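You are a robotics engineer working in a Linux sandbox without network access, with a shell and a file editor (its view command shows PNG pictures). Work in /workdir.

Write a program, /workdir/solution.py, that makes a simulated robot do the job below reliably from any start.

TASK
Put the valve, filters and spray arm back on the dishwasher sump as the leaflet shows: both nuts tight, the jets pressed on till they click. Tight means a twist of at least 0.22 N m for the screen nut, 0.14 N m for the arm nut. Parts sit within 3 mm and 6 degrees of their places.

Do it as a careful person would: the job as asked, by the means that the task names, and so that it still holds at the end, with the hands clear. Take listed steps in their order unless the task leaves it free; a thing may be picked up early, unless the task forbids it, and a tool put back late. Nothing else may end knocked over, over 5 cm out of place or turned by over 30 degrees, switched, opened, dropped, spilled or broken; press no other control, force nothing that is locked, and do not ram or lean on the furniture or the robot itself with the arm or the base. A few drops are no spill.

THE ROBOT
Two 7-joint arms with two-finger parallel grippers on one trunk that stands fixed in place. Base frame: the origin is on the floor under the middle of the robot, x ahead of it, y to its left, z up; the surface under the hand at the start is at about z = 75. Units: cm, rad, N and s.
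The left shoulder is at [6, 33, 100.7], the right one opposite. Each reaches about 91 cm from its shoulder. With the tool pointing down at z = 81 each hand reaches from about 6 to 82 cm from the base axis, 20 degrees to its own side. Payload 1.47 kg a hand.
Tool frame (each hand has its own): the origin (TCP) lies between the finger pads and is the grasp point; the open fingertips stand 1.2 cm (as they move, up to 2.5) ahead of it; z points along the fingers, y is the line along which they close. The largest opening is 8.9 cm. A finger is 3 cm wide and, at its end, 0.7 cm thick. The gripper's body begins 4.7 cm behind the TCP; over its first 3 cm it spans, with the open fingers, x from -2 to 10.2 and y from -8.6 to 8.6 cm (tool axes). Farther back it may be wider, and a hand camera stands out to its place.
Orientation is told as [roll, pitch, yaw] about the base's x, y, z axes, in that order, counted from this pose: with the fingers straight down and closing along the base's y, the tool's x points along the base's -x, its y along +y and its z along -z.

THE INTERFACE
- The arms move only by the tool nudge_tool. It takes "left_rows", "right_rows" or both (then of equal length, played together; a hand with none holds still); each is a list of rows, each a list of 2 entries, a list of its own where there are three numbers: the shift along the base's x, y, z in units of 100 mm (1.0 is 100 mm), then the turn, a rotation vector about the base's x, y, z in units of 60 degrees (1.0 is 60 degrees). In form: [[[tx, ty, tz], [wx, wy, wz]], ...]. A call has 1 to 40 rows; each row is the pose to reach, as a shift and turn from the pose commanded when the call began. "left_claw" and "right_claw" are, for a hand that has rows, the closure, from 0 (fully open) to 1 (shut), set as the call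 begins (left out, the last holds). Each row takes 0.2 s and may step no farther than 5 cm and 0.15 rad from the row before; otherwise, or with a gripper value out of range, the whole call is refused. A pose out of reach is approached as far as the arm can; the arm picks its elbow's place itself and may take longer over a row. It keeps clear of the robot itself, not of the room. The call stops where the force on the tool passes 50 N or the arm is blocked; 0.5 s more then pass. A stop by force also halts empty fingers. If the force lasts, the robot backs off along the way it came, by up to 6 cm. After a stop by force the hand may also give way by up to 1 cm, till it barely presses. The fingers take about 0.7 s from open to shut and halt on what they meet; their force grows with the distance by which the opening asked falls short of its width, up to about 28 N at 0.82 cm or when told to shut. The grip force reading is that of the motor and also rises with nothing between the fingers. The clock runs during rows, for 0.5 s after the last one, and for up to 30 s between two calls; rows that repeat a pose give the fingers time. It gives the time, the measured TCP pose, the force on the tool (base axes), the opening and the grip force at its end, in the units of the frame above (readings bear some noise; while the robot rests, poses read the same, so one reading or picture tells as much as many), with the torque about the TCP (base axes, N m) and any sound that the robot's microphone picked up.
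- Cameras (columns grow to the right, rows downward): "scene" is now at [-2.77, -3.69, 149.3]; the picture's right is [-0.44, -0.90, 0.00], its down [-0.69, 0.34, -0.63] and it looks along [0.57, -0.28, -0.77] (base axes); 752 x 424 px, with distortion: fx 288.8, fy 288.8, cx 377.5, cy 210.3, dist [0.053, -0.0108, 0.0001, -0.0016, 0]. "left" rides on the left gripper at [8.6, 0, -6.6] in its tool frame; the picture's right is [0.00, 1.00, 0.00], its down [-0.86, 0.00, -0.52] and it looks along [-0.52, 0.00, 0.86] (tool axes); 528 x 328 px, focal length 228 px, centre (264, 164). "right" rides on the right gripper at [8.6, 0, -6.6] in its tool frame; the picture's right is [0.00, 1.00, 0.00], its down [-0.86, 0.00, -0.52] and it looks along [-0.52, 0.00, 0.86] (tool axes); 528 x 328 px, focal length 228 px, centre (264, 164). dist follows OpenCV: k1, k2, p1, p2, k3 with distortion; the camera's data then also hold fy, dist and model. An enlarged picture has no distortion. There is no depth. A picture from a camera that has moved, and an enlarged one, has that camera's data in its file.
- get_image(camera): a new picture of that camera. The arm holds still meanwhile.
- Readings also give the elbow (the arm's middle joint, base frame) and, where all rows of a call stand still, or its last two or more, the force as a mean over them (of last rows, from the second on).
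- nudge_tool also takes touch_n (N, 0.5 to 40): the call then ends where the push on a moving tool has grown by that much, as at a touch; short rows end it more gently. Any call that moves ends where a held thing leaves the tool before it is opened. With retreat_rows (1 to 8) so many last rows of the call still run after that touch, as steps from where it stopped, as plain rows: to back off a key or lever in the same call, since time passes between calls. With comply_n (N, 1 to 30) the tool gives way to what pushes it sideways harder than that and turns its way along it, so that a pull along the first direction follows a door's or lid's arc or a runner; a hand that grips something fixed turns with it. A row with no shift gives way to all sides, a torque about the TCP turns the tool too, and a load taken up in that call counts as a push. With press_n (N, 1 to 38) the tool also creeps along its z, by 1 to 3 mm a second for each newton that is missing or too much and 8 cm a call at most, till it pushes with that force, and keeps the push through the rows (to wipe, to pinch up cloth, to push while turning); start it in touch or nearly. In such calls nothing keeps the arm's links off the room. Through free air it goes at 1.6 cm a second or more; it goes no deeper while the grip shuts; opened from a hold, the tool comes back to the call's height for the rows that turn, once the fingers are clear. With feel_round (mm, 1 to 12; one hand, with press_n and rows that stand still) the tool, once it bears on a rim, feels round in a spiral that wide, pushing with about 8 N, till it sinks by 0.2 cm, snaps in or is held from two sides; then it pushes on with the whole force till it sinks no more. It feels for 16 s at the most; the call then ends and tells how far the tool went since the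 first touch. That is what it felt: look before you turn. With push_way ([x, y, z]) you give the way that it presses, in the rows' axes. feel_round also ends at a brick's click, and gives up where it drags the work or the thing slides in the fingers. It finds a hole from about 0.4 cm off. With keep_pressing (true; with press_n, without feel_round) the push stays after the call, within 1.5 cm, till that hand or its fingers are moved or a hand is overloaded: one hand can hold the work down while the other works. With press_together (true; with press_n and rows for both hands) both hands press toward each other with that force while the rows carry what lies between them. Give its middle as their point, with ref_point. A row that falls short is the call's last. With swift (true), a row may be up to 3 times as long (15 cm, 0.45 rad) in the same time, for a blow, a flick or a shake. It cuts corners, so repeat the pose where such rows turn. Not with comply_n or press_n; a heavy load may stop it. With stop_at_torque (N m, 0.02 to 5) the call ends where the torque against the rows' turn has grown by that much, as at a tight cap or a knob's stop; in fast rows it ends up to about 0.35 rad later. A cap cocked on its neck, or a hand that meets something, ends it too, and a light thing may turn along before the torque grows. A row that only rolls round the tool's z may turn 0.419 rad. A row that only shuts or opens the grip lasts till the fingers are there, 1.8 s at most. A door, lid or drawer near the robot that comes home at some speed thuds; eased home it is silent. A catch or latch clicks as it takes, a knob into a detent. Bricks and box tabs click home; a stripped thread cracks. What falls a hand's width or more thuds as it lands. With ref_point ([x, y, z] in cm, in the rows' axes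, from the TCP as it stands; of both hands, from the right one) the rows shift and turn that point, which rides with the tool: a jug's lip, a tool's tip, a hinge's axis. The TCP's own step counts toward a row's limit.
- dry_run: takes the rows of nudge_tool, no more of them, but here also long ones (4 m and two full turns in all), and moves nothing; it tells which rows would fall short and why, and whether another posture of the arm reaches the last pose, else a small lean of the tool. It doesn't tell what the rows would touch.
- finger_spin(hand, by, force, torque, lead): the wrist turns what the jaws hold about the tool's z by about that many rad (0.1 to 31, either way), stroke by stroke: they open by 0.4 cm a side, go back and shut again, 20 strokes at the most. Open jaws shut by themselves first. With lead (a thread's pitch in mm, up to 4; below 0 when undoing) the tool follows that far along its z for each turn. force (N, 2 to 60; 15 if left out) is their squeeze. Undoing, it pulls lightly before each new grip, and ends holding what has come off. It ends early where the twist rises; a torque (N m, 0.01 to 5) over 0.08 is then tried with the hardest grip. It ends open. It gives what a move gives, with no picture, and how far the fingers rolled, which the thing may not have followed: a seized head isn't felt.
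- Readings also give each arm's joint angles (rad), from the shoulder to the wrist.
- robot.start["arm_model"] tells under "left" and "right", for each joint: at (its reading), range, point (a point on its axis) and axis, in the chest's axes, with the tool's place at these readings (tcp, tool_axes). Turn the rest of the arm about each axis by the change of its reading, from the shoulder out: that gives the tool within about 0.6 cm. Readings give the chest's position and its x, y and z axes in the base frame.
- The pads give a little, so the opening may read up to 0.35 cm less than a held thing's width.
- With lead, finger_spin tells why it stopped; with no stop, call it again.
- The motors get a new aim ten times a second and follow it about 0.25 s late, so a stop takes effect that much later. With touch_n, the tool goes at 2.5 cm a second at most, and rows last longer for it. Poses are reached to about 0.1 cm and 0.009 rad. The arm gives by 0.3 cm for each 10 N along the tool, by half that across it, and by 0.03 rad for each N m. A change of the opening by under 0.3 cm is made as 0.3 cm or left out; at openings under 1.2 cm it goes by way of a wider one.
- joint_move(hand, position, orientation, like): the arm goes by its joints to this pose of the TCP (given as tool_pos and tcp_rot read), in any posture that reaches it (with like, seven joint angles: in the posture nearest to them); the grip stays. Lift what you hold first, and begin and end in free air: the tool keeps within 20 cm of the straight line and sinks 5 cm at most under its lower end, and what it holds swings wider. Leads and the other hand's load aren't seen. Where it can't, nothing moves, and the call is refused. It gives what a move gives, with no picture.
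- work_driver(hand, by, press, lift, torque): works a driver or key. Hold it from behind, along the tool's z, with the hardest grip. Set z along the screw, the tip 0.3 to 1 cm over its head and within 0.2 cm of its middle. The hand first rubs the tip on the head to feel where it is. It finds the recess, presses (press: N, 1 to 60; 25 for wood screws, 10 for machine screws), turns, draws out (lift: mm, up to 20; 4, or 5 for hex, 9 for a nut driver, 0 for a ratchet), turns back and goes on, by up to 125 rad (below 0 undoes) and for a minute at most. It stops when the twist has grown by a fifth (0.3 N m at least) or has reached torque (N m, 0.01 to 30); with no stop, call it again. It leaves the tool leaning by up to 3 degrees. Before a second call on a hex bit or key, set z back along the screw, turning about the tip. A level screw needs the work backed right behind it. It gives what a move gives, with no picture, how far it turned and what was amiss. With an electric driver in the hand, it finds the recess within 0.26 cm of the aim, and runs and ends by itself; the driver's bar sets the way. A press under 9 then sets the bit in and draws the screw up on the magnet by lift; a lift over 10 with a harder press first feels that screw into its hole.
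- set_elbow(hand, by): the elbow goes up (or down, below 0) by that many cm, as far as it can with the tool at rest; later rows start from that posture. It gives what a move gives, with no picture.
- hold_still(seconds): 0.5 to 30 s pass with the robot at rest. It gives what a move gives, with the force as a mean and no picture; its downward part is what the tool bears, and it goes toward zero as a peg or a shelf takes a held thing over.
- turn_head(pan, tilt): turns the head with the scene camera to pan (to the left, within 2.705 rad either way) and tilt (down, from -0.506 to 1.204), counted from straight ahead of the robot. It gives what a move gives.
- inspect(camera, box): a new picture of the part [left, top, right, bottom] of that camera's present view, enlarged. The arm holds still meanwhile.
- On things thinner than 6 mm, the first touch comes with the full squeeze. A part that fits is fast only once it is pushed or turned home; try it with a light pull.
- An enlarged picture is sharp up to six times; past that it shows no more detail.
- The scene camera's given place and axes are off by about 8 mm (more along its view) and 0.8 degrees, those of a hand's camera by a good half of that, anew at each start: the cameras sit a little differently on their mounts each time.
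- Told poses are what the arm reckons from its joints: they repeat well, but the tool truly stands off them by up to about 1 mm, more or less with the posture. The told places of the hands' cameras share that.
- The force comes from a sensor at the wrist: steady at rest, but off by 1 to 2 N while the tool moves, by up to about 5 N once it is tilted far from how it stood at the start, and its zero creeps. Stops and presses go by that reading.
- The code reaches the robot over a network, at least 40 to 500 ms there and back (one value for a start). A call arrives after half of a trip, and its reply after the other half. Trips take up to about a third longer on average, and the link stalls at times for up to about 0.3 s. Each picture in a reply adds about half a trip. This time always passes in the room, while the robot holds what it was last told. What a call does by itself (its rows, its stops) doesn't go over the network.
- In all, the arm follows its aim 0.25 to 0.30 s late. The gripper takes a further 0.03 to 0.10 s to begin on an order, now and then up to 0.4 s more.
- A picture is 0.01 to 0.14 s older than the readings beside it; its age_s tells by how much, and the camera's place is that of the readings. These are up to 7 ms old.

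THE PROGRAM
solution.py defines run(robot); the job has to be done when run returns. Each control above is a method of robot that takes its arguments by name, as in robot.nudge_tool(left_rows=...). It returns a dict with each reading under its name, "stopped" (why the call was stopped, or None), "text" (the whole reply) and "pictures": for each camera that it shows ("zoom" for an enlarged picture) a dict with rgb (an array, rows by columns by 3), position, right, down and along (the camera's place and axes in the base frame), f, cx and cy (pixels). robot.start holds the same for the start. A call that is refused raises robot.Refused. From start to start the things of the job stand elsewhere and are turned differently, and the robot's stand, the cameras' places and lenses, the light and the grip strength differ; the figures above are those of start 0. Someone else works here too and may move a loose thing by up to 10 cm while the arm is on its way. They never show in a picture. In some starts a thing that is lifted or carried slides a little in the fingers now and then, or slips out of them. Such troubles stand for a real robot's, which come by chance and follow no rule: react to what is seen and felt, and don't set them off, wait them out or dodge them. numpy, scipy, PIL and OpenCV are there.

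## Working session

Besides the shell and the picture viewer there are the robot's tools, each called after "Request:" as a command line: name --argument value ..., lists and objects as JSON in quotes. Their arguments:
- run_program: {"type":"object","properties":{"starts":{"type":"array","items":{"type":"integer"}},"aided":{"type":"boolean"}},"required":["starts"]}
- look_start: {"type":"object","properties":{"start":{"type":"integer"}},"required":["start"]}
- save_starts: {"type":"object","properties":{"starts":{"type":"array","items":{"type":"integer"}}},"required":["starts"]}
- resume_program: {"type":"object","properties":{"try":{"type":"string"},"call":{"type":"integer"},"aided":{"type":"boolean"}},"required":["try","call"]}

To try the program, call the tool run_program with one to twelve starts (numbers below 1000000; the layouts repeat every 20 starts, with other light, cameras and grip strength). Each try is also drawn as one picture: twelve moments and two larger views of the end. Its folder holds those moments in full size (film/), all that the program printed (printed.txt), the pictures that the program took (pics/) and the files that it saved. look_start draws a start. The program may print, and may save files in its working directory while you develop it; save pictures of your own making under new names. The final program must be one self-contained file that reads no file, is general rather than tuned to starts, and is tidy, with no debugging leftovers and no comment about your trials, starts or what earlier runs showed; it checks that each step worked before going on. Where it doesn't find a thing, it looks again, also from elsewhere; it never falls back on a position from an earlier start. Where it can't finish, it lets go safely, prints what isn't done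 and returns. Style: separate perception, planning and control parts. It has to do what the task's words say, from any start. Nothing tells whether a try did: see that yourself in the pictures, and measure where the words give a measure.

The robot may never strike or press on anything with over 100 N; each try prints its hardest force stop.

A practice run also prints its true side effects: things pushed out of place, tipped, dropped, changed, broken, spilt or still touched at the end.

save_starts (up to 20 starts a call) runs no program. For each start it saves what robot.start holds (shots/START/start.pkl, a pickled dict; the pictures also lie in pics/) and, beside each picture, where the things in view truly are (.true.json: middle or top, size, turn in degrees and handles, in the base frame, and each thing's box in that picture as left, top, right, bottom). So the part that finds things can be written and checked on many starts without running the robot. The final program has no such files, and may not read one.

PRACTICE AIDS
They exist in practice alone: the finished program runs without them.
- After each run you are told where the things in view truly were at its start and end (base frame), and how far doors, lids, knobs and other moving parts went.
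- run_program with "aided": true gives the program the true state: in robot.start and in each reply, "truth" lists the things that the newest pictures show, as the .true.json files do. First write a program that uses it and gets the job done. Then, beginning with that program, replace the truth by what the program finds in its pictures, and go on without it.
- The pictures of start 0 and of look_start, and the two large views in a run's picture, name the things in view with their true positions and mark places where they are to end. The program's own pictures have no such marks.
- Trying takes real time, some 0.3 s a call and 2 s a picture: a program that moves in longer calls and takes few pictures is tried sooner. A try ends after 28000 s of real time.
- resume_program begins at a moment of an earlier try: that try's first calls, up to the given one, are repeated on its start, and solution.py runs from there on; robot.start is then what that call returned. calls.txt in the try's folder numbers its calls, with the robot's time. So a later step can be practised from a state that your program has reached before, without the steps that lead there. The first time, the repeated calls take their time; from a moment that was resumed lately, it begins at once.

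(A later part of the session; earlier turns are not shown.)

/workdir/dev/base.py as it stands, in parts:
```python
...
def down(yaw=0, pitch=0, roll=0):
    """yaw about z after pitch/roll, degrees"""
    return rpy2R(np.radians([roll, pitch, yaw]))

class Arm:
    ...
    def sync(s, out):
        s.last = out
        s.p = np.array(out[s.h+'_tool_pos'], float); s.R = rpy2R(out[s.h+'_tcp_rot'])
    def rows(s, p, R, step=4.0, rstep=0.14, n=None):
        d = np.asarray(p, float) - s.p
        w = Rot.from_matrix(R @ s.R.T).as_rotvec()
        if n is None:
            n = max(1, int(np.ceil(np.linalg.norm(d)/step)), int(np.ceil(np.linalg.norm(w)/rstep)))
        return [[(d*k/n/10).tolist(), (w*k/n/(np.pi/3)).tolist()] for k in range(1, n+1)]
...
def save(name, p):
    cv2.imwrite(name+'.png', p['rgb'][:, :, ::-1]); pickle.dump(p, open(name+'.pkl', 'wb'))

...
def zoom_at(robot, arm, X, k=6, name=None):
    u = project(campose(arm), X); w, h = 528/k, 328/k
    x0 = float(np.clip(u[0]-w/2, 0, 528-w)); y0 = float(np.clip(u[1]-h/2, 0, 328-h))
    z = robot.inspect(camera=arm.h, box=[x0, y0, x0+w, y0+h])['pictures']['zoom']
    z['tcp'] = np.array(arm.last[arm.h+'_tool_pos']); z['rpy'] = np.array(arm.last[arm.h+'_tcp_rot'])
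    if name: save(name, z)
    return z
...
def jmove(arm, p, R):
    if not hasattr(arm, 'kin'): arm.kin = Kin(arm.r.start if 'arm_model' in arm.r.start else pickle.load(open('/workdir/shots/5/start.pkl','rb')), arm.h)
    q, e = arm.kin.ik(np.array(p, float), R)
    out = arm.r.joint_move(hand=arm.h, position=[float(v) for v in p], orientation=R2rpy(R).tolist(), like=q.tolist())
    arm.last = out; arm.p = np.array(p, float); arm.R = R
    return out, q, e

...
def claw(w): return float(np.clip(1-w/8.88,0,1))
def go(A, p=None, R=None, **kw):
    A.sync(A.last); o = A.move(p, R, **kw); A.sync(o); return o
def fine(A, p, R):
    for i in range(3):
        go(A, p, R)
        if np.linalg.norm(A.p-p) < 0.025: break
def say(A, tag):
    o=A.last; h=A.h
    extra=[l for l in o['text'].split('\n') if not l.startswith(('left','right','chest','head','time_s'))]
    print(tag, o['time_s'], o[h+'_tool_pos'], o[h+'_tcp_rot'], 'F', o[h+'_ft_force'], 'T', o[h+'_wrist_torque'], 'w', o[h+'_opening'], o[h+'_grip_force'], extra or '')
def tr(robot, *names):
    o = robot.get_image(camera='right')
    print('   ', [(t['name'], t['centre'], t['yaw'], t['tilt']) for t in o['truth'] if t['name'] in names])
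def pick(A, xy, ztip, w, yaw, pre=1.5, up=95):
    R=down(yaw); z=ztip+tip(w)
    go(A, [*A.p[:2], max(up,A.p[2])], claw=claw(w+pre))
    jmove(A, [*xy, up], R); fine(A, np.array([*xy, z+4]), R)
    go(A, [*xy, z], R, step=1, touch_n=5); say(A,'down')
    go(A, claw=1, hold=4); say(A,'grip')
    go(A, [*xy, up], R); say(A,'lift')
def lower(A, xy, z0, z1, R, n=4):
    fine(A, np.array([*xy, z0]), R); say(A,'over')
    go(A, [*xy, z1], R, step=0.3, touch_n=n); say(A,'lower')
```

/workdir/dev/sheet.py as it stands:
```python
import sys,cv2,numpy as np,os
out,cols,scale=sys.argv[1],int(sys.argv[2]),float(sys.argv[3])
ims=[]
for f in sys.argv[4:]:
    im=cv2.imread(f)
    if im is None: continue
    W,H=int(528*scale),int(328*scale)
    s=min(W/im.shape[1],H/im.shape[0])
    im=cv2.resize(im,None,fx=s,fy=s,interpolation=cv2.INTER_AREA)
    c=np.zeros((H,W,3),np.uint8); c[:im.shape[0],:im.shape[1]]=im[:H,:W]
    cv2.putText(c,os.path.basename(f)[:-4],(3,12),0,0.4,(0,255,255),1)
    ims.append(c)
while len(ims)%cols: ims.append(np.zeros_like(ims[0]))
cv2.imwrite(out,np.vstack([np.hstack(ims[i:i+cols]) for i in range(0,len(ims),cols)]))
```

```bash
cd /workdir && tail -2 runs/009_start5/calls.txt && cat > dev/x3.py <<'E'
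POST=np.array([64.66,-30.03]); HOLE=np.array([70.165,-26.825]); WELL=np.array([55.89,-30.05])
def release(A,w,up=97):
    go(A,claw=claw(w+1.2),hold=3); go(A,[*A.p[:2],up])
def run(robot):
    A = Arm(robot,'right')
    go(A,claw=1,hold=4); say(A,'grip')
    o=robot.nudge_tool(right_rows=[[[0,0,0],[0,0,-0.01*k]] for k in range(1,21)],stop_at_torque=0.26); A.sync(o); say(A,'twist')
    go(A,hold=3); say(A,'hold')
    release(A,5)
    zoom_at(robot,A,[*POST,84],4,'s_snut')
    pick(A,[44.57,-27.74],79.6,5.8,150,up=97)
    zoom_at(robot,A,A.p+[0,0,-3],1.6,'h_fine')
    jmove(A,[*WELL,97],down(180)); go(A,[*WELL,92])
    zoom_at(robot,A,A.p+[0,0,-5],1.6,'h_fine2')
    lower(A,WELL,89,83.8,down(180)); tr(robot,'fine filter'); release(A,5.8); tr(robot,'fine filter')
    zoom_at(robot,A,[*WELL,81.5],4,'s_fine')
    pick(A,[34.1,-24.41],79.95,0.8,159,up=97)
    zoom_at(robot,A,A.p+[0,0,-4],2,'h_coarse')
    jmove(A,[*WELL,97],down(180)); go(A,[*WELL,93])
    zoom_at(robot,A,A.p+[0,0,-6],2,'h_coarse2')
    lower(A,WELL,90,83.3,down(180)); tr(robot,'coarse filter'); release(A,0.8); tr(robot,'coarse filter')
    zoom_at(robot,A,[*WELL,81.5],4,'s_coarse')
    pick(A,[36.57,-36.21],75.15,3.6,180,up=97)
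    jmove(A,[*POST,97],down(180)); go(A,[*POST,93])
    zoom_at(robot,A,A.p+[0,0,-3],2,'h_ring')
    lower(A,POST,91,85.5,down(180)); tr(robot,'thrust ring'); release(A,3.6)
    zoom_at(robot,A,[*POST,84],4,'s_ring')
    pick(A,[66.85,-15.37],75.3,5.2,183,pre=1.2,up=97); tr(robot,'spray arm','dishwasher sump')
    jmove(A,[*POST,97],down(180)); go(A,[*POST,93])
    save('h_arm',robot.get_image(camera='right')['pictures']['right'])
    lower(A,POST,91,86.3,down(180)); tr(robot,'spray arm'); release(A,5.2)
    pick(A,[23.38,-10.48],75.15,3.6,220,up=97)
    jmove(A,[*POST,97],down(180))
    lower(A,POST,91,87.6,down(180)); tr(robot,'thrust ring','spray arm'); release(A,3.6)
    go(A,[*A.p[:2],108]); jmove(A,[50.36,-46.8,108],down(60))
    pick(A,[50.36,-46.8],75.7,4.0,60,up=108)
    jmove(A,[*POST,108],down(180)); go(A,[*POST,93.5])
    zoom_at(robot,A,A.p+[0,0,-3],2,'h_anut')
    lower(A,POST,92,88.5,down(180)); tr(robot,'arm nut')
    for i in range(5):
        o=robot.finger_spin(hand='right',by=6.28,force=15,torque=0.19,lead=2); A.sync(o); say(A,'spin'); tr(robot,'arm nut','spray arm','dishwasher sump')
        if o['stopped']: break
    go(A,[*A.p[:2],100])
E
cat dev/base.py dev/x3.py > solution.py
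```

```text
74 226.9 s finger_spin
75 227.2 s get_image
```

Request:
resume_program --try "runs/009_start5" --call 74 --aided true

```text
start 5: the program ran to its end; ended at 407 s after 120 calls; force stops 1, the hardest at 97 N; side effects: wu fine on the floor; wu coarse on the floor; wu ring1 on the floor; picture: runs/010_start5/film.png
truly, at the start (base frame, cm): check valve middle [37.5, -18.4, 76.3], turned -58.0 degrees; filter screen middle [84.4, -32.8, 75.9], turned -84.0 degrees; fine filter middle [44.4, -27.7, 77.8], turned 112.0 degrees; coarse filter middle [33.9, -24.4, 78.0], turned 159.0 degrees; thrust ring middle [36.4, -36.2, 75.4], turned -120.0 degrees; spray arm middle [66.6, -15.4, 76.1], turned -177.0 degrees; thrust ring middle [23.2, -10.5, 75.4], turned -38.0 degrees; screen nut middle [38.8, -54.2, 75.9], turned 24.0 degrees; arm nut middle [50.2, -46.8, 76.0], turned -95.0 degrees; spray jet middle [39.9, -13.1, 75.7], turned -92.0 degrees; spray jet middle [45.8, -19.1, 75.7], turned -43.0 degrees; dishwasher leaflet middle [68.0, -61.9, 88.3], turned 178.0 degrees; dishwasher sump middle [62.0, -32.2, 81.4], turned -180.0 degrees
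truly, at the end (base frame, cm): filter screen middle [82.4, -51.9, 82.1], turned -33.0 degrees; thrust ring middle [80.2, -50.5, 83.7], turned -55.0 degrees; spray arm middle [97.4, -102.1, 76.1], turned 155.0 degrees; thrust ring middle [120.2, -290.8, 1.9], turned -117.0 degrees; screen nut middle [80.2, -50.5, 82.4], turned 61.0 degrees; arm nut middle [81.8, -20.5, 76.0], turned -109.0 degrees; spray jet middle [39.9, -13.1, 75.7], turned -92.0 degrees; spray jet middle [45.8, -19.1, 75.7], turned -43.0 degrees; dishwasher sump middle [83.5, -50.1, 81.4], turned -33.0 degrees
3, -0.05, 0.01] w 5.21 28.3 
lower 346.6 [64.72, -30.07, 86.64] [-0.002, 0.002, 3.142] F [-0.6, 0.2, 0.1] T [-0.04, -0.07, 0.02] w 5.21 28.0 ["stopped in row 16 (right hand): the force on the tool changed by as much as was asked; the commanded pose now lies on the row's line, as far along as the tool got"]
    [('spray arm', [64.5, -30.0, 85.2], 180.0, 0)]
down 360.1 [23.38, -10.51, 77.51] [0.003, -0.005, -2.444] F [-0.4, 0.3, 0.3] T [-0.03, -0.07, 0.01] w 5.12 0.1 
grip 362.3 [23.38, -10.5, 77.53] [0.003, -0.004, -2.444] F [-0.5, 0.2, -0.1] T [0.0, -0.07, 0.02] w 3.53 27.8 
lift 364.2 [23.3, -10.56, 96.96] [-0.003, -0.003, -2.443] F [0.0, 0.3, -0.1] T [-0.01, -0.01, 0.01] w 3.53 28.0 
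over 370.0 [64.66, -29.98, 90.98] [0.004, -0.002, -3.142] F [-0.2, 0.2, 0.0] T [-0.02, -0.02, 0.01] w 3.53 27.4 
lower 371.8 [64.63, -29.99, 90.17] [0.004, -0.004, -3.142] F [-0.7, 0.2, 0.3] T [-0.03, -0.03, 0.01] w 3.53 28.4 ["stopped in row 5 (right hand): the force on the tool changed by as much as was asked; the commanded pose now lies on the row's line, as far along as the tool got"]
    [('thrust ring', [64.5, -30.1, 83.7], -121.0, 0), ('spray arm', [64.5, -30.0, 85.2], 180.0, 0), ('thrust ring', [64.5, -30.0, 88.0], -77.0, 0)]
down 389.0 [50.31, -46.79, 78.08] [-0.007, -0.007, 1.049] F [0.1, 0.5, 0.4] T [-0.07, 0.01, 0.02] w 5.52 0.0 
grip 391.0 [50.32, -46.8, 78.11] [-0.007, -0.007, 1.049] F [0.2, 0.5, 0.6] T [-0.06, 0.02, 0.02] w 3.95 28.1 
lift 393.5 [50.36, -46.76, 108.01] [0.002, 0.002, 1.049] F [0.1, 0.1, -0.2] T [0.0, 0.01, 0.02] w 3.95 27.7 
over 399.7 [64.67, -30.05, 92.0] [-0.003, -0.005, 3.14] F [-0.3, -0.2, 0.6] T [0.04, -0.06, 0.01] w 3.95 27.4 
lower 401.6 [64.71, -30.04, 90.91] [-0.003, -0.005, 3.142] F [-0.2, 0.4, 0.8] T [-0.03, -0.05, 0.01] w 3.95 28.2 ["stopped in row 6 (right hand): the force on the tool changed by as much as was asked; the commanded pose now lies on the row's line, as far along as the tool got"]
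    [('arm nut', [64.8, -30.0, 88.8], 25.0, 1)]
spin 405.6 [65.38, -30.57, 92.9] [0.003, 0.038, 2.934] F [1.0, -0.4, 5.5] T [0.06, 0.1, 0.02] w 0.0 17.1 ['heard: thud, thud', 'stops so far: 1, the hardest at 97 N', 'stopped: the force on the tool passed its limit at 97 N (the readings are from after the stop); the commanded pose is now the measured one', 'fingers rolled: 0.157', 'strokes: 1']
    [('spray arm', [92.4, -97.0, 78.9], -158.0, 32), ('arm nut', [76.7, -25.0, 77.0], -45.0, 91), ('dishwasher sump', [83.5, -50.1, 81.4], -33.0, 0)]
```

```bash
cd /workdir && cut -c1-200 runs/010_start5/printed.txt | grep -v '^down\|^lift\|^over' | head -32; cd runs/010_start5; python3 ../../dev/sheet.py ../../pics/a.png 4 0.75 ../007_start5/{h_valve,h_valve2,s_valve,h_scr}.png ../008_start5/{s_screen,h_snut,h_snut2}.png s_snut.png h_fine.png h_fine2.png s_fine.png h_coarse.png h_coarse2.png s_coarse.png h_ring.png s_ring.png h_arm.png h_anut.png ../007_start5/arm_far.png film/11*.png
```

```text
grip 229.2 [64.59, -30.04, 84.95] [-0.003, -0.009, 2.896] F [0.0, 0.5, 0.1] T [-0.21, 0.09, 0.17] w 4.93 27.4 
twist 230.7 [64.58, -30.04, 84.94] [-0.003, -0.009, 2.889] F [-0.4, 0.7, 0.6] T [-0.32, 0.09, -0.11] w 4.93 28.5 ['stopped in row 4 (right hand): the torque grew by the amount asked; the commanded pos
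hold 232.3 [64.58, -30.05, 84.93] [-0.004, -0.009, 2.896] F [0.1, 0.6, 0.1] T [-0.21, 0.09, 0.17] w 4.93 27.4 
grip 247.6 [44.57, -27.79, 81.72] [0.0, -0.002, 2.618] F [-0.2, -0.3, 0.4] T [0.07, -0.03, 0.02] w 5.71 27.5 
lower 260.8 [55.88, -30.0, 83.77] [-0.002, 0.005, -3.136] F [-0.1, 0.1, -0.3] T [-0.01, -0.03, 0.02] w 5.71 27.8 
    [('fine filter', [55.7, -30.0, 79.8], 143.0, 0)]
    [('fine filter', [55.8, -30.0, 79.4], 142.0, 0)]
grip 277.2 [34.02, -24.41, 82.44] [-0.002, 0.004, 2.777] F [-0.6, -0.1, 0.4] T [0.02, -0.09, 0.01] w 0.81 28.3 
lower 290.8 [55.84, -30.05, 84.64] [0.0, 0.0, 3.136] F [-0.2, 0.0, 0.2] T [0.0, -0.09, 0.01] w 0.81 28.1 ["stopped in row 21 (right hand): the force on the tool changed by as much as was asked; the co
    [('coarse filter', [55.7, -30.1, 80.2], 180.0, 0)]
    [('coarse filter', [55.7, -30.1, 80.2], 180.0, 0)]
grip 307.3 [36.58, -36.17, 77.7] [0.007, 0.0, -3.14] F [-0.5, 0.3, 2.7] T [-0.05, -0.07, 0.01] w 3.61 27.9 
lower 318.5 [64.65, -30.04, 90.33] [-0.002, -0.003, -3.142] F [-0.4, -0.1, 0.2] T [0.03, -0.06, 0.02] w 3.61 27.9 ["stopped in row 5 (right hand): the force on the tool changed by as much as was asked
    [('thrust ring', [64.5, -30.0, 88.0], -120.0, 1), ('thrust ring', [23.2, -10.5, 75.4], -38.0, 0)]
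grip 333.4 [66.87, -15.35, 77.56] [-0.002, -0.002, -3.091] F [-0.3, 0.5, 0.5] T [-0.08, -0.06, 0.02] w 5.21 27.7 
    [('spray arm', [66.6, -15.4, 95.6], -177.0, 0), ('dishwasher sump', [62.0, -32.2, 81.4], -180.0, 0)]
lower 346.6 [64.72, -30.07, 86.64] [-0.002, 0.002, 3.142] F [-0.6, 0.2, 0.1] T [-0.04, -0.07, 0.02] w 5.21 28.0 ["stopped in row 16 (right hand): the force on the tool changed by as much as was asked;
    [('spray arm', [64.5, -30.0, 85.2], 180.0, 0)]
grip 362.3 [23.38, -10.5, 77.53] [0.003, -0.004, -2.444] F [-0.5, 0.2, -0.1] T [0.0, -0.07, 0.02] w 3.53 27.8 
lower 371.8 [64.63, -29.99, 90.17] [0.004, -0.004, -3.142] F [-0.7, 0.2, 0.3] T [-0.03, -0.03, 0.01] w 3.53 28.4 ["stopped in row 5 (right hand): the force on the tool changed by as much as was asked;
    [('thrust ring', [64.5, -30.1, 83.7], -121.0, 0), ('spray arm', [64.5, -30.0, 85.2], 180.0, 0), ('thrust ring', [64.5, -30.0, 88.0], -77.0, 0)]
grip 391.0 [50.32, -46.8, 78.11] [-0.007, -0.007, 1.049] F [0.2, 0.5, 0.6] T [-0.06, 0.02, 0.02] w 3.95 28.1 
lower 401.6 [64.71, -30.04, 90.91] [-0.003, -0.005, 3.142] F [-0.2, 0.4, 0.8] T [-0.03, -0.05, 0.01] w 3.95 28.2 ["stopped in row 6 (right hand): the force on the tool changed by as much as was asked;
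    [('arm nut', [64.8, -30.0, 88.8], 25.0, 1)]
spin 405.6 [65.38, -30.57, 92.9] [0.003, 0.038, 2.934] F [1.0, -0.4, 5.5] T [0.06, 0.1, 0.02] w 0.0 17.1 ['heard: thud, thud', 'stops so far: 1, the hardest at 97 N', 'stopped: the force on the tool p
    [('spray arm', [92.4, -97.0, 78.9], -158.0, 32), ('arm nut', [76.7, -25.0, 77.0], -45.0, 91), ('dishwasher sump', [83.5, -50.1, 81.4], -33.0, 0)]
```

View /workdir/pics/a.png

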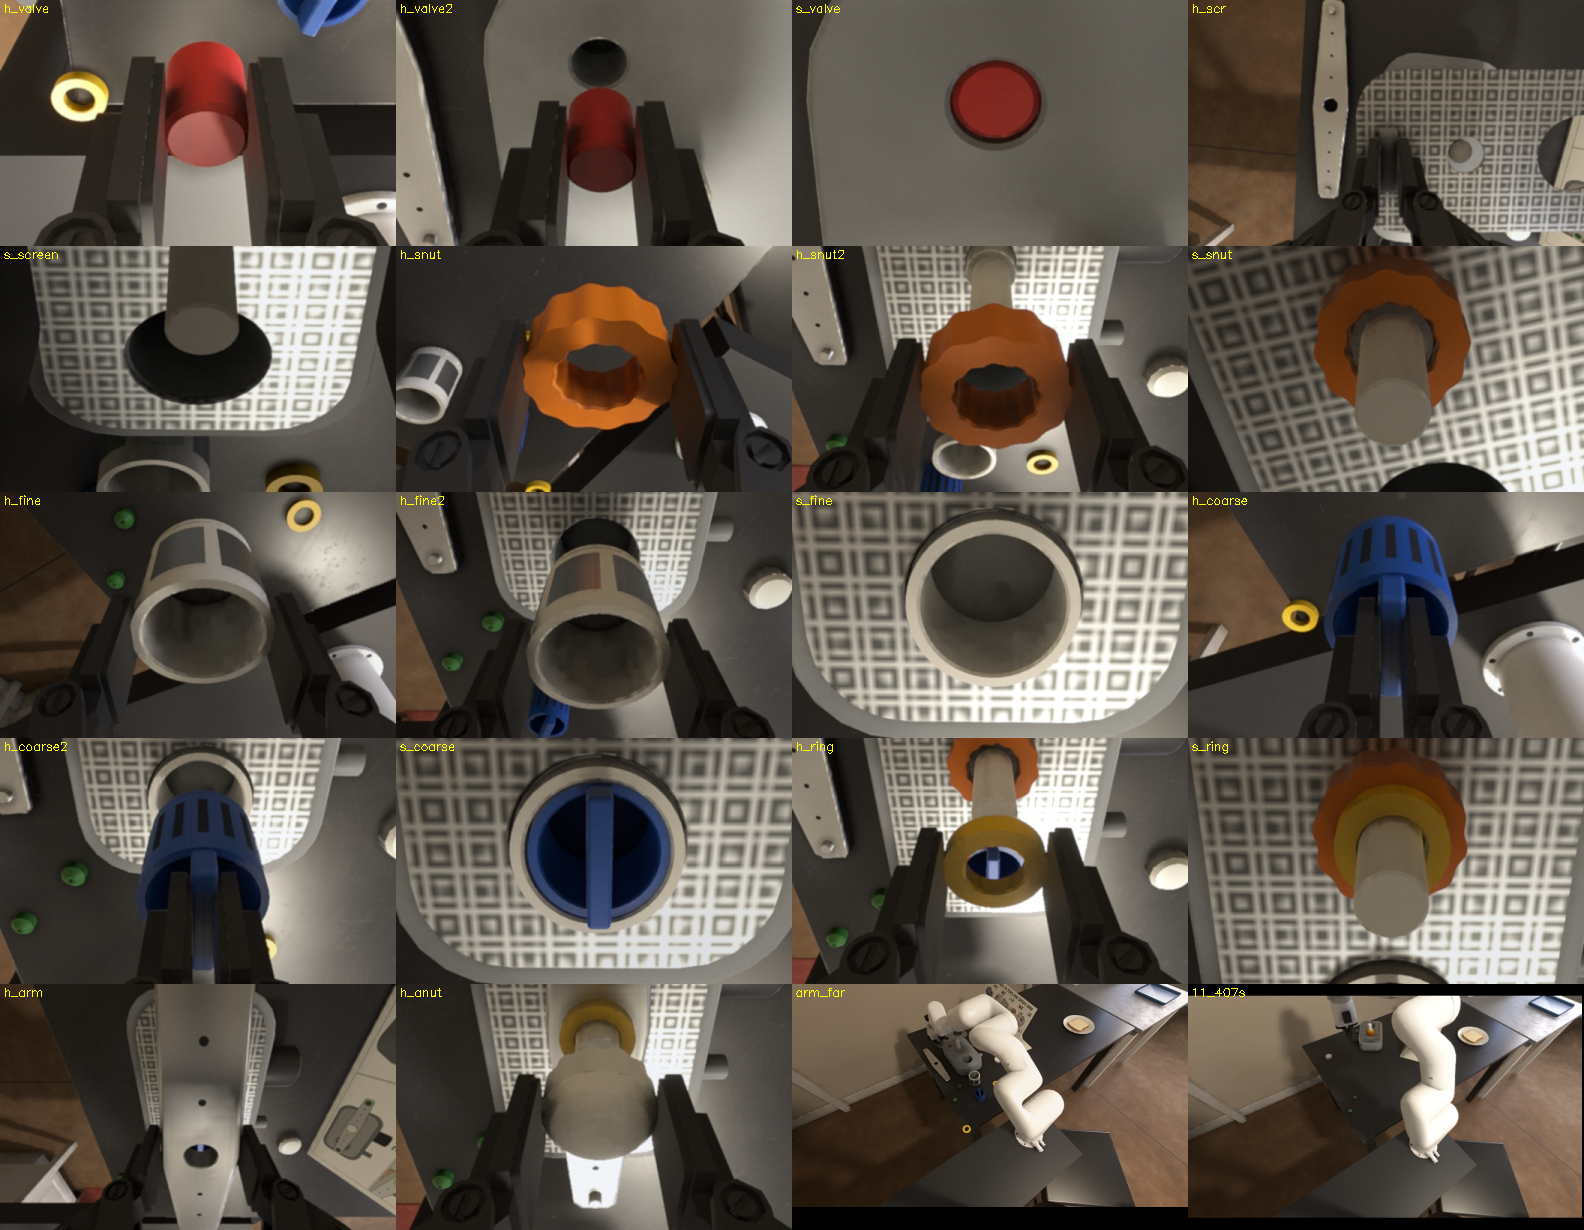

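```bash
cd /workdir && tail -14 runs/010_start5/calls.txt | tr '\n' ';' && cat > dev/x3.py <<'E'
POST=np.array([64.66,-30.03]); HOLE=np.array([70.165,-26.825]); WELL=np.array([55.89,-30.05])
def release(A,w,up=97):
    go(A,claw=claw(w+1.2),hold=3); go(A,[*A.p[:2],up])
def run(robot):
    A = Arm(robot,'right'); say(A,'start'); tr(robot,'arm nut')
    lower(A,POST-[0.28,0],92,88.5,down(180)); tr(robot,'arm nut')
    if A.p[2]>90.5: return
    for i in range(5):
        o=robot.finger_spin(hand='right',by=6.28,force=15,torque=0.19,lead=2); A.sync(o); say(A,'spin'); tr(robot,'arm nut','spray arm','dishwasher sump')
        if o['stopped']: break
    go(A,[*A.p[:2],100])
E
cat dev/base.py dev/x3.py > solution.py
```

```text
181 385.5 s nudge_tool;182 386.5 s nudge_tool;183 389.0 s nudge_tool;184 391.0 s nudge_tool;185 393.5 s nudge_tool;186 396.4 s joint_move;187 398.1 s nudge_tool;188 398.4 s inspect;189 399.7 s nudge_tool;190 401.6 s nudge_tool;191 401.9 s get_image;192 405.6 s finger_spin;193 405.8 s get_image;194 407.2 s nudge_tool;
```

Request:
resume_program --try "runs/010_start5" --call 187 --aided true

```text
start 5: the program ran to its end; ended at 505 s after 13 calls; force stops 0; side effects: none; picture: runs/011_start5/film.png
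truly, at the start (base frame, cm): check valve middle [37.5, -18.4, 76.3], turned -58.0 degrees; filter screen middle [84.4, -32.8, 75.9], turned -84.0 degrees; fine filter middle [44.4, -27.7, 77.8], turned 112.0 degrees; coarse filter middle [33.9, -24.4, 78.0], turned 159.0 degrees; thrust ring middle [36.4, -36.2, 75.4], turned -120.0 degrees; spray arm middle [66.6, -15.4, 76.1], turned -177.0 degrees; thrust ring middle [23.2, -10.5, 75.4], turned -38.0 degrees; screen nut middle [38.8, -54.2, 75.9], turned 24.0 degrees; arm nut middle [50.2, -46.8, 76.0], turned -95.0 degrees; spray jet middle [39.9, -13.1, 75.7], turned -92.0 degrees; spray jet middle [45.8, -19.1, 75.7], turned -43.0 degrees; dishwasher leaflet middle [68.0, -61.9, 88.3], turned 178.0 degrees; dishwasher sump middle [62.0, -32.2, 81.4], turned -180.0 degrees
truly, at the end (base frame, cm): filter screen middle [62.1, -30.0, 82.1], turned 180.0 degrees; fine filter middle [55.8, -30.0, 79.4], turned 142.0 degrees; coarse filter middle [55.7, -30.1, 80.2], turned 180.0 degrees; spray arm middle [64.5, -30.0, 85.2], turned 180.0 degrees; thrust ring middle [64.5, -30.0, 86.1], turned -69.0 degrees; screen nut middle [64.5, -30.0, 82.4], turned -114.0 degrees; arm nut middle [64.5, -30.0, 87.7], turned 28.0 degrees; spray jet middle [39.9, -13.1, 75.7], turned -92.0 degrees; spray jet middle [45.8, -19.1, 75.7], turned -43.0 degrees; dishwasher sump middle [62.0, -32.1, 81.4], turned -180.0 degrees; dishwasher leaflet middle [68.0, -61.9, 88.3], turned 178.0 degrees
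start 401.5 [64.58, -30.09, 93.56] [0.0, -0.002, 3.136] F [-0.2, -0.2, -0.2] T [0.03, -0.02, 0.01] w 3.95 28.2 
    [('arm nut', [64.6, -30.1, 91.5], 25.0, 1)]
over 405.1 [64.43, -29.94, 92.02] [0.0, -0.002, 3.136] F [-0.3, 0.2, 0.1] T [0.0, -0.06, 0.01] w 3.95 28.1 
lower 407.4 [64.47, -30.04, 90.36] [0.0, 0.0, 3.136] F [-0.2, 0.0, 0.8] T [0.02, -0.05, 0.0] w 3.95 27.6 ["stopped in row 8 (right hand): the force on the tool changed by as much as was asked; the commanded pose now lies on the row's line, as far along as the tool got"]
    [('arm nut', [64.5, -30.0, 88.3], 25.0, 0)]
spin 436.8 [64.57, -30.02, 90.18] [0.003, 0.001, 3.136] F [-0.2, 0.1, 0.2] T [0.0, -0.04, 0.02] w 5.96 0.1 ['fingers rolled: 6.283', 'strokes: 4']
    [('spray arm', [64.5, -30.0, 85.2], 180.0, 0), ('arm nut', [64.5, -30.0, 88.1], 24.0, 0), ('dishwasher sump', [62.0, -32.2, 81.4], -180.0, 0)]
spin 466.4 [64.57, -30.0, 90.06] [0.005, 0.007, 3.135] F [0.1, -0.2, 0.2] T [0.04, 0.0, 0.01] w 5.96 0.1 ['fingers rolled: 6.283', 'strokes: 4']
    [('spray arm', [64.5, -30.0, 85.2], 180.0, 0), ('arm nut', [64.5, -30.0, 87.9], 23.0, 0), ('dishwasher sump', [62.0, -32.2, 81.4], -180.0, 0)]
spin 503.3 [64.51, -30.01, 89.89] [0.005, 0.012, -3.053] F [-0.1, -0.4, 0.5] T [0.07, -0.02, 0.02] w 5.88 0.1 ['fingers rolled: 5.934', 'strokes: 5', 'stopped: the twist at the wrist rose to the torque asked for']
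    [('spray arm', [64.5, -30.0, 85.2], 180.0, 0), ('arm nut', [64.5, -30.0, 87.7], 28.0, 0), ('dishwasher sump', [62.0, -32.1, 81.4], -180.0, 0)]
```

```bash
cd /workdir && tail -2 runs/011_start5/calls.txt | tr '\n' ';' && cat > dev/x3.py <<'E'
POST=np.array([64.66,-30.03]); HOLE=np.array([70.165,-26.825]); WELL=np.array([55.89,-30.05])
def release(A,w,up=97):
    go(A,claw=claw(w+1.2),hold=3); go(A,[*A.p[:2],up])
def run(robot):
    A = Arm(robot,'right')
    pick(A,[40.02,-13.10],75.15,2.0,180,up=98)
    peg=POST-[13,0]
    jmove(A,[*peg,98],down(180)); go(A,[*peg,93])
    zoom_at(robot,A,A.p+[0,0,-4.5],3,'h_jet')
    lower(A,peg,90,87.5,down(180),n=3); tr(robot,'spray jet','spray arm')
    for f in (8,14,20,26):
        o=go(A,hold=6,press_n=f); say(A,f'press{f}'); tr(robot,'spray jet','spray arm','dishwasher sump')
        if 'click' in o['text']: break
    release(A,2,98); tr(robot,'spray jet','spray arm','dishwasher sump')
    zoom_at(robot,A,[*peg,86],6,'s_jet')
    R=down(180,15); c=np.array([45.94,-19.1]); z=75.12+2.5*np.cos(.262)+1.6*np.sin(.262)
    off=np.array([-0.1,0])
    jmove(A,[*(c+off),95],R); go(A,claw=claw(3.5)); fine(A,np.array([*(c+off),z+3]),R); go(A,[*(c+off),z],R,step=1,touch_n=5); say(A,'down')
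    go(A,claw=1,hold=4); say(A,'grip'); go(A,[*(c+off),98],R)
    peg=POST+[13,0]
    jmove(A,[*(peg+off),98],R); go(A,[*(peg+off),93],R)
    zoom_at(robot,A,A.p+[0,0,-4.5],3,'h_jet2')
    lower(A,peg+off,90.5,87.5,R,n=3); tr(robot,'spray jet','spray arm')
    for f in (8,14,20,26):
        o=go(A,hold=6,press_n=f,push_way=[0,0,-1]); say(A,f'press{f}'); tr(robot,'spray jet','spray arm','dishwasher sump')
        if 'click' in o['text']: break
    release(A,2,98); tr(robot,'spray jet','spray arm','dishwasher sump')
    zoom_at(robot,A,[*peg,86],6,'s_jet2')
    p=POST-[8,0]
    jmove(A,[*p,97],down(180)); go(A,claw=claw(6)); go(A,[*p,87],touch_n=4); go(A,[*(p+[0,1.6]),87],step=.3,touch_n=3); say(A,'side'); tr(robot,'spray arm','dishwasher sump')
    go(A,[*p,87]); go(A,[*p,97]); tr(robot,'spray arm','dishwasher sump','arm nut')
E
cat dev/base.py dev/x3.py > solution.py
```

```text
199 503.6 s get_image;200 505.1 s nudge_tool;
```

Request:
resume_program --try "runs/011_start5" --call 200 --aided true

```text
start 5: the program ran to its end; ended at 603 s after 64 calls; force stops 0; side effects: none; picture: runs/012_start5/film.png
truly, at the start (base frame, cm): check valve middle [37.5, -18.4, 76.3], turned -58.0 degrees; filter screen middle [84.4, -32.8, 75.9], turned -84.0 degrees; fine filter middle [44.4, -27.7, 77.8], turned 112.0 degrees; coarse filter middle [33.9, -24.4, 78.0], turned 159.0 degrees; thrust ring middle [36.4, -36.2, 75.4], turned -120.0 degrees; spray arm middle [66.6, -15.4, 76.1], turned -177.0 degrees; thrust ring middle [23.2, -10.5, 75.4], turned -38.0 degrees; screen nut middle [38.8, -54.2, 75.9], turned 24.0 degrees; arm nut middle [50.2, -46.8, 76.0], turned -95.0 degrees; spray jet middle [39.9, -13.1, 75.7], turned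 -92.0 degrees; spray jet middle [45.8, -19.1, 75.7], turned -43.0 degrees; dishwasher leaflet middle [68.0, -61.9, 88.3], turned 178.0 degrees; dishwasher sump middle [62.0, -32.2, 81.4], turned -180.0 degrees
truly, at the end (base frame, cm): filter screen middle [62.1, -30.0, 82.1], turned 180.0 degrees; fine filter middle [55.8, -30.0, 79.4], turned 142.0 degrees; coarse filter middle [55.8, -30.1, 80.2], turned 180.0 degrees; spray arm middle [64.4, -30.0, 85.2], turned 174.0 degrees; thrust ring middle [64.5, -30.0, 86.1], turned -73.0 degrees; screen nut middle [64.5, -30.0, 82.4], turned -114.0 degrees; arm nut middle [64.5, -30.0, 87.7], turned 28.0 degrees; spray jet middle [55.6, -19.1, 75.8], turned -70.0 degrees; spray jet middle [77.2, -30.7, 75.7], turned -81.0 degrees; dishwasher sump middle [62.0, -32.2, 81.4], turned -180.0 degrees; dishwasher leaflet middle [68.0, -61.9, 88.3], turned 178.0 degrees
38] F [-0.4, 0.1, 0.2] T [0.01, -0.07, 0.02] w 3.53 0.1 
grip 556.8 [45.79, -19.06, 77.9] [-0.007, 0.257, 3.137] F [0.0, 0.0, 0.1] T [0.02, 0.0, 0.02] w 1.99 27.9 
over 567.9 [77.62, -30.05, 90.53] [-0.005, 0.267, 3.14] F [0.1, 0.0, 0.4] T [0.0, 0.03, 0.01] w 1.99 28.2 
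lower 570.6 [77.58, -30.01, 88.6] [0.004, 0.262, -3.14] F [0.0, -0.4, 1.9] T [0.06, -0.01, 0.03] w 1.99 28.0 ["stopped in row 9 (right hand): the force on the tool changed by as much as was asked; the commanded pose now lies on the row's line, as far along as the tool got"]
    [('spray arm', [64.5, -30.0, 85.3], 176.0, 4), ('spray jet', [52.2, -29.5, 87.7], -110.0, 31), ('spray jet', [77.7, -30.0, 86.5], -43.0, 1)]
press8 573.4 [77.57, -30.02, 88.51] [0.003, 0.265, -3.142] F [-3.1, -0.1, 7.5] T [0.01, 0.08, 0.0] w 1.99 27.9 
    [('spray arm', [64.5, -30.0, 85.3], 176.0, 4), ('spray jet', [52.4, -29.1, 87.7], -120.0, 32), ('spray jet', [77.7, -30.0, 86.4], -43.0, 1), ('dishwasher sump', [62.0, -32.1, 81.4], -180.0, 0)]
press14 576.1 [77.65, -30.03, 88.35] [0.005, 0.271, -3.141] F [-4.6, -0.2, 13.8] T [-0.03, 0.14, -0.01] w 1.99 28.0 
    [('spray arm', [64.5, -30.0, 85.4], 176.0, 4), ('spray jet', [52.4, -28.8, 87.9], -105.0, 33), ('spray jet', [77.8, -30.0, 86.2], -44.0, 4), ('dishwasher sump', [62.0, -32.1, 81.4], -180.0, 0)]
press20 578.7 [77.68, -29.98, 88.26] [0.007, 0.272, 3.141] F [-8.2, 0.0, 20.5] T [-0.13, 0.27, -0.05] w 1.99 28.0 
    [('spray arm', [64.5, -30.0, 85.4], 176.0, 5), ('spray jet', [52.4, -28.9, 88.0], -105.0, 33), ('spray jet', [77.8, -30.0, 86.1], -44.0, 5), ('dishwasher sump', [62.0, -32.2, 81.4], -180.0, 0)]
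press26 581.4 [77.96, -29.99, 88.06] [0.007, 0.283, -3.141] F [-5.4, 1.0, 25.1] T [-0.2, 0.35, -0.07] w 1.99 27.6 
    [('spray arm', [64.9, -30.0, 85.6], 176.0, 7), ('spray jet', [52.8, -28.9, 88.6], -104.0, 35), ('spray jet', [78.1, -30.0, 86.0], -44.0, 5), ('dishwasher sump', [62.2, -32.2, 81.7], -180.0, 2)]
    [('spray arm', [64.4, -30.0, 85.2], 173.0, 0), ('spray jet', [55.6, -19.1, 75.8], -70.0, 135), ('spray jet', [77.2, -30.7, 75.7], -81.0, 0), ('dishwasher sump', [62.0, -32.2, 81.4], -180.0, 0)]
side 599.4 [56.59, -28.48, 87.03] [0.0, -0.001, -3.14] F [-0.1, -0.3, 0.6] T [0.07, -0.03, 0.01] w 5.96 0.1 
    [('spray arm', [64.4, -30.0, 85.2], 173.0, 0), ('dishwasher sump', [62.0, -32.2, 81.4], -180.0, 0)]
    [('spray arm', [64.4, -30.0, 85.2], 174.0, 0), ('arm nut', [64.5, -30.0, 87.7], 28.0, 0), ('dishwasher sump', [62.0, -32.2, 81.4], -180.0, 0)]
```

```bash
cd /workdir && cut -c1-230 runs/012_start5/printed.txt | head -16; cd runs/012_start5; python3 ../../dev/sheet.py ../../pics/a.png 2 1 h_jet.png s_jet.png h_jet2.png s_jet2.png
```

```text
down 514.9 [39.96, -13.13, 77.67] [0.003, 0.005, -3.141] F [-0.2, -0.1, 0.5] T [0.03, -0.04, 0.01] w 3.47 0.1 
grip 517.1 [39.97, -13.13, 77.69] [0.003, 0.005, -3.141] F [-0.1, 0.1, 0.6] T [0.0, -0.02, 0.02] w 1.99 28.0 
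lift 519.2 [40.05, -13.07, 98.0] [0.002, 0.001, -3.14] F [-0.3, -0.1, 0.3] T [0.04, -0.07, 0.01] w 1.99 28.1 
over 527.2 [51.61, -30.04, 89.99] [-0.005, -0.007, -3.135] F [-0.2, 0.0, 0.3] T [0.02, -0.04, 0.0] w 1.99 28.3 
lower 529.6 [51.67, -30.04, 88.35] [0.0, 0.0, 3.14] F [0.0, 0.0, 2.2] T [0.04, -0.06, 0.01] w 1.99 27.8 ["stopped in row 8 (right hand): the force on the tool changed by as much as was asked; the commanded pose now lies on the row
    [('spray arm', [64.5, -30.0, 85.3], 178.0, 4), ('spray jet', [51.6, -30.0, 86.4], -92.0, 2), ('spray jet', [45.8, -19.1, 75.7], -43.0, 0)]
press8 532.3 [51.69, -30.01, 88.29] [-0.002, 0.002, 3.14] F [-3.1, -0.1, 8.2] T [0.08, 0.04, 0.03] w 1.99 27.7 
    [('spray arm', [64.5, -30.0, 85.3], 177.0, 4), ('spray jet', [51.6, -30.0, 86.4], -92.0, 2), ('spray jet', [45.8, -19.1, 75.7], -43.0, 0), ('dishwasher sump', [62.0, -32.1, 81.4], -180.0, 0)]
press14 535.0 [51.71, -30.01, 88.25] [0.002, 0.002, -3.14] F [-5.5, 0.0, 13.7] T [0.14, 0.12, 0.05] w 1.99 28.0 
    [('spray arm', [64.5, -30.0, 85.3], 177.0, 4), ('spray jet', [51.6, -30.0, 86.3], -92.0, 2), ('spray jet', [45.8, -19.1, 75.7], -43.0, 0), ('dishwasher sump', [62.0, -32.1, 81.4], -180.0, 0)]
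press20 537.7 [51.77, -29.97, 88.06] [0.002, 0.005, -3.142] F [-5.2, -0.4, 17.4] T [0.15, 0.09, 0.02] w 1.99 27.9 
    [('spray arm', [64.5, -30.0, 85.3], 177.0, 4), ('spray jet', [51.6, -30.0, 86.3], -91.0, 5), ('spray jet', [45.8, -19.1, 75.7], -43.0, 0), ('dishwasher sump', [62.0, -32.1, 81.4], -180.0, 0)]
press26 540.3 [51.88, -29.95, 87.42] [-0.004, 0.011, -3.14] F [-10.7, -0.1, 27.3] T [0.21, 0.11, 0.05] w 2.13 28.2 
    [('spray arm', [64.5, -30.0, 85.4], 177.0, 5), ('spray jet', [51.6, -30.0, 86.1], -91.0, 16), ('spray jet', [45.8, -19.1, 75.7], -43.0, 0), ('dishwasher sump', [62.0, -32.1, 81.4], -180.0, 0)]
    [('spray arm', [64.5, -30.0, 85.2], 176.0, 0), ('spray jet', [52.0, -29.7, 86.8], -108.0, 29), ('spray jet', [45.8, -19.1, 75.7], -43.0, 0), ('dishwasher sump', [62.0, -32.1, 81.4], -180.0, 0)]
down 554.7 [45.81, -19.04, 77.91] [-0.002, 0.264, 3.138] F [-0.4, 0.1, 0.2] T [0.01, -0.07, 0.02] w 3.53 0.1 
```

View /workdir/pics/a.png

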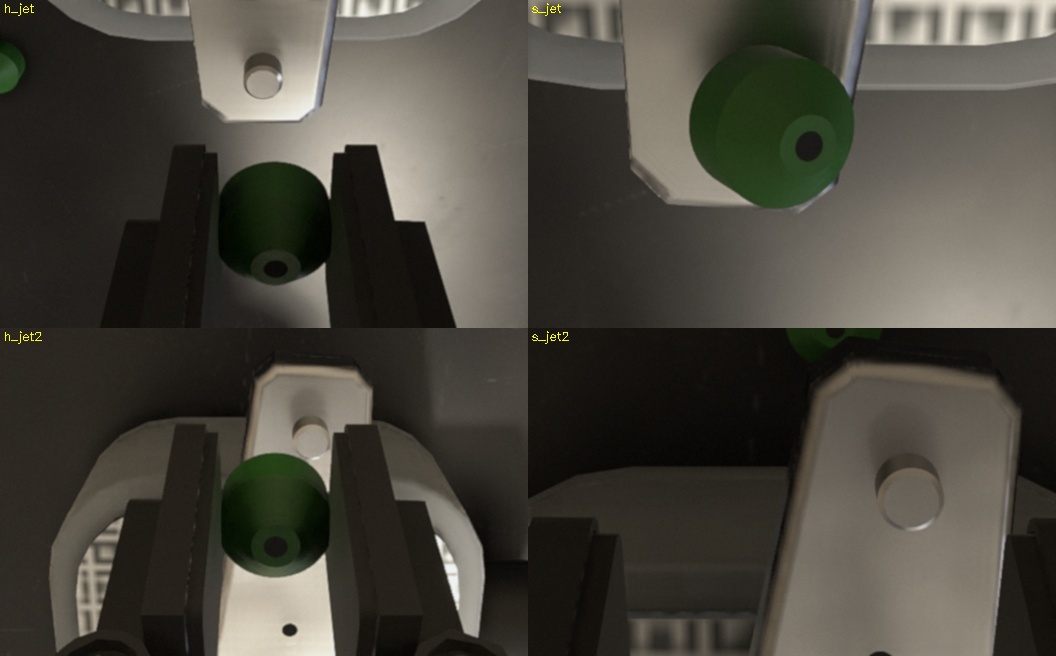

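```bash
cd /workdir && cat > dev/x4.py <<'E'
def run(robot):
    L = Arm(robot,'left'); A = Arm(robot,'right')
    D={'pics':{}}
    def keep(n,z):
        z=dict(z); z['tcp']=np.array(A.last['right_tool_pos']); z['rpy']=np.array(A.last['right_tcp_rot']); z['w']=A.last['right_opening']; D['pics'][n]=z
    robot.nudge_tool(left_rows=L.rows([35,28,112],down(0),n=10), right_rows=A.rows([*A.p[:2],114],down(0),n=10))
    truth={}
    for i,(p,R) in enumerate([([42,-44,110],down(180)),([42,-20,110],down(180)),([58,-32,110],down(180,20)),([78,-28,106],down(180,35))]):
        jmove(A,p,R); o=robot.get_image(camera='right'); keep(f'sv{i}',o['pictures']['right'])
        for t in o['truth']+robot.start['truth']: truth[(t['name'],tuple(t['centre']))]=t
    D['truth']=list(truth.values())
    s=[t for t in D['truth'] if t['name']=='dishwasher sump'][0]['centre']; post=np.array([s[0]+2.5,s[1]+2.15,0])
    sc=[t for t in D['truth'] if t['name']=='filter screen'][0]
    a=np.radians(sc['yaw']); c=np.array(sc['centre']); h=c-5.5*np.array([np.cos(a),np.sin(a),0])
    jmove(A,[min(h[0]-6,83),h[1],97],down(180,35)); keep('screen',zoom_at(robot,A,c,1.5)); keep('screen2',zoom_at(robot,A,h,2.5))
    F={'well':(post+[-8.75,0,81.2],3.5),'post':(post+[0,0,87],5),'hole':(post+[5.5,3.2,81.2],6)}
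    jmove(A,post+[-2,0,104],down(180))
    for i,(d,R) in enumerate([([-2,0,104],down(180)),([-2,0,96],down(300)),([-2,0,96],down(180)),([-2,0,96],down(60)),([-2,3,97],down(100,25)),([-2,0,97],down(180,25))]):
        jmove(A,post+d,R)
        for k,(X,zm) in F.items(): keep(f'c{i}_{k}',zoom_at(robot,A,X,zm))
    jmove(A,post+[-10,0,104],down(180))
    for i,t in enumerate(D['truth']):
        if t['name'] in('dishwasher sump','dishwasher leaflet','filter screen'): continue
        c=np.array(t['centre']); yaw=290 if c[1]<-36 and c[0]>34 else 180; R=down(yaw); p=np.array([c[0],c[1],t['foot_top_z'][1]+11])
        if c[0]>75: R=down(180,30); p=p-[5,0,0]
        try:
            if yaw==290 or (A.p[1]<-36 and A.p[0]>34):
                go(A,[*A.p[:2],110]); jmove(A,[*p[:2],110],R)
            else:
                go(A,[*A.p[:2],98]); jmove(A,[*p[:2],98],R)
        except robot.Refused as e: print('refused',t['name'],p,str(e)[:150]); continue
        o=go(A,p,R)
        if np.linalg.norm(A.p-p)>.2: print('short',p,A.p,o['right_joint angles'])
        keep(f'p{i}',zoom_at(robot,A,c,1.3 if t['name']=='spray arm' else 5 if t['size'][0]<3 else 3.5 if t['size'][0]<4.5 else 2.7))
    go(A,[*A.p[:2],110]); o=robot.get_image(camera='right'); D['end']=o['truth']
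    pickle.dump(D,open('data.pkl','wb'))
E
cat dev/base.py dev/x4.py > solution.py
```

```text
(no output)
```

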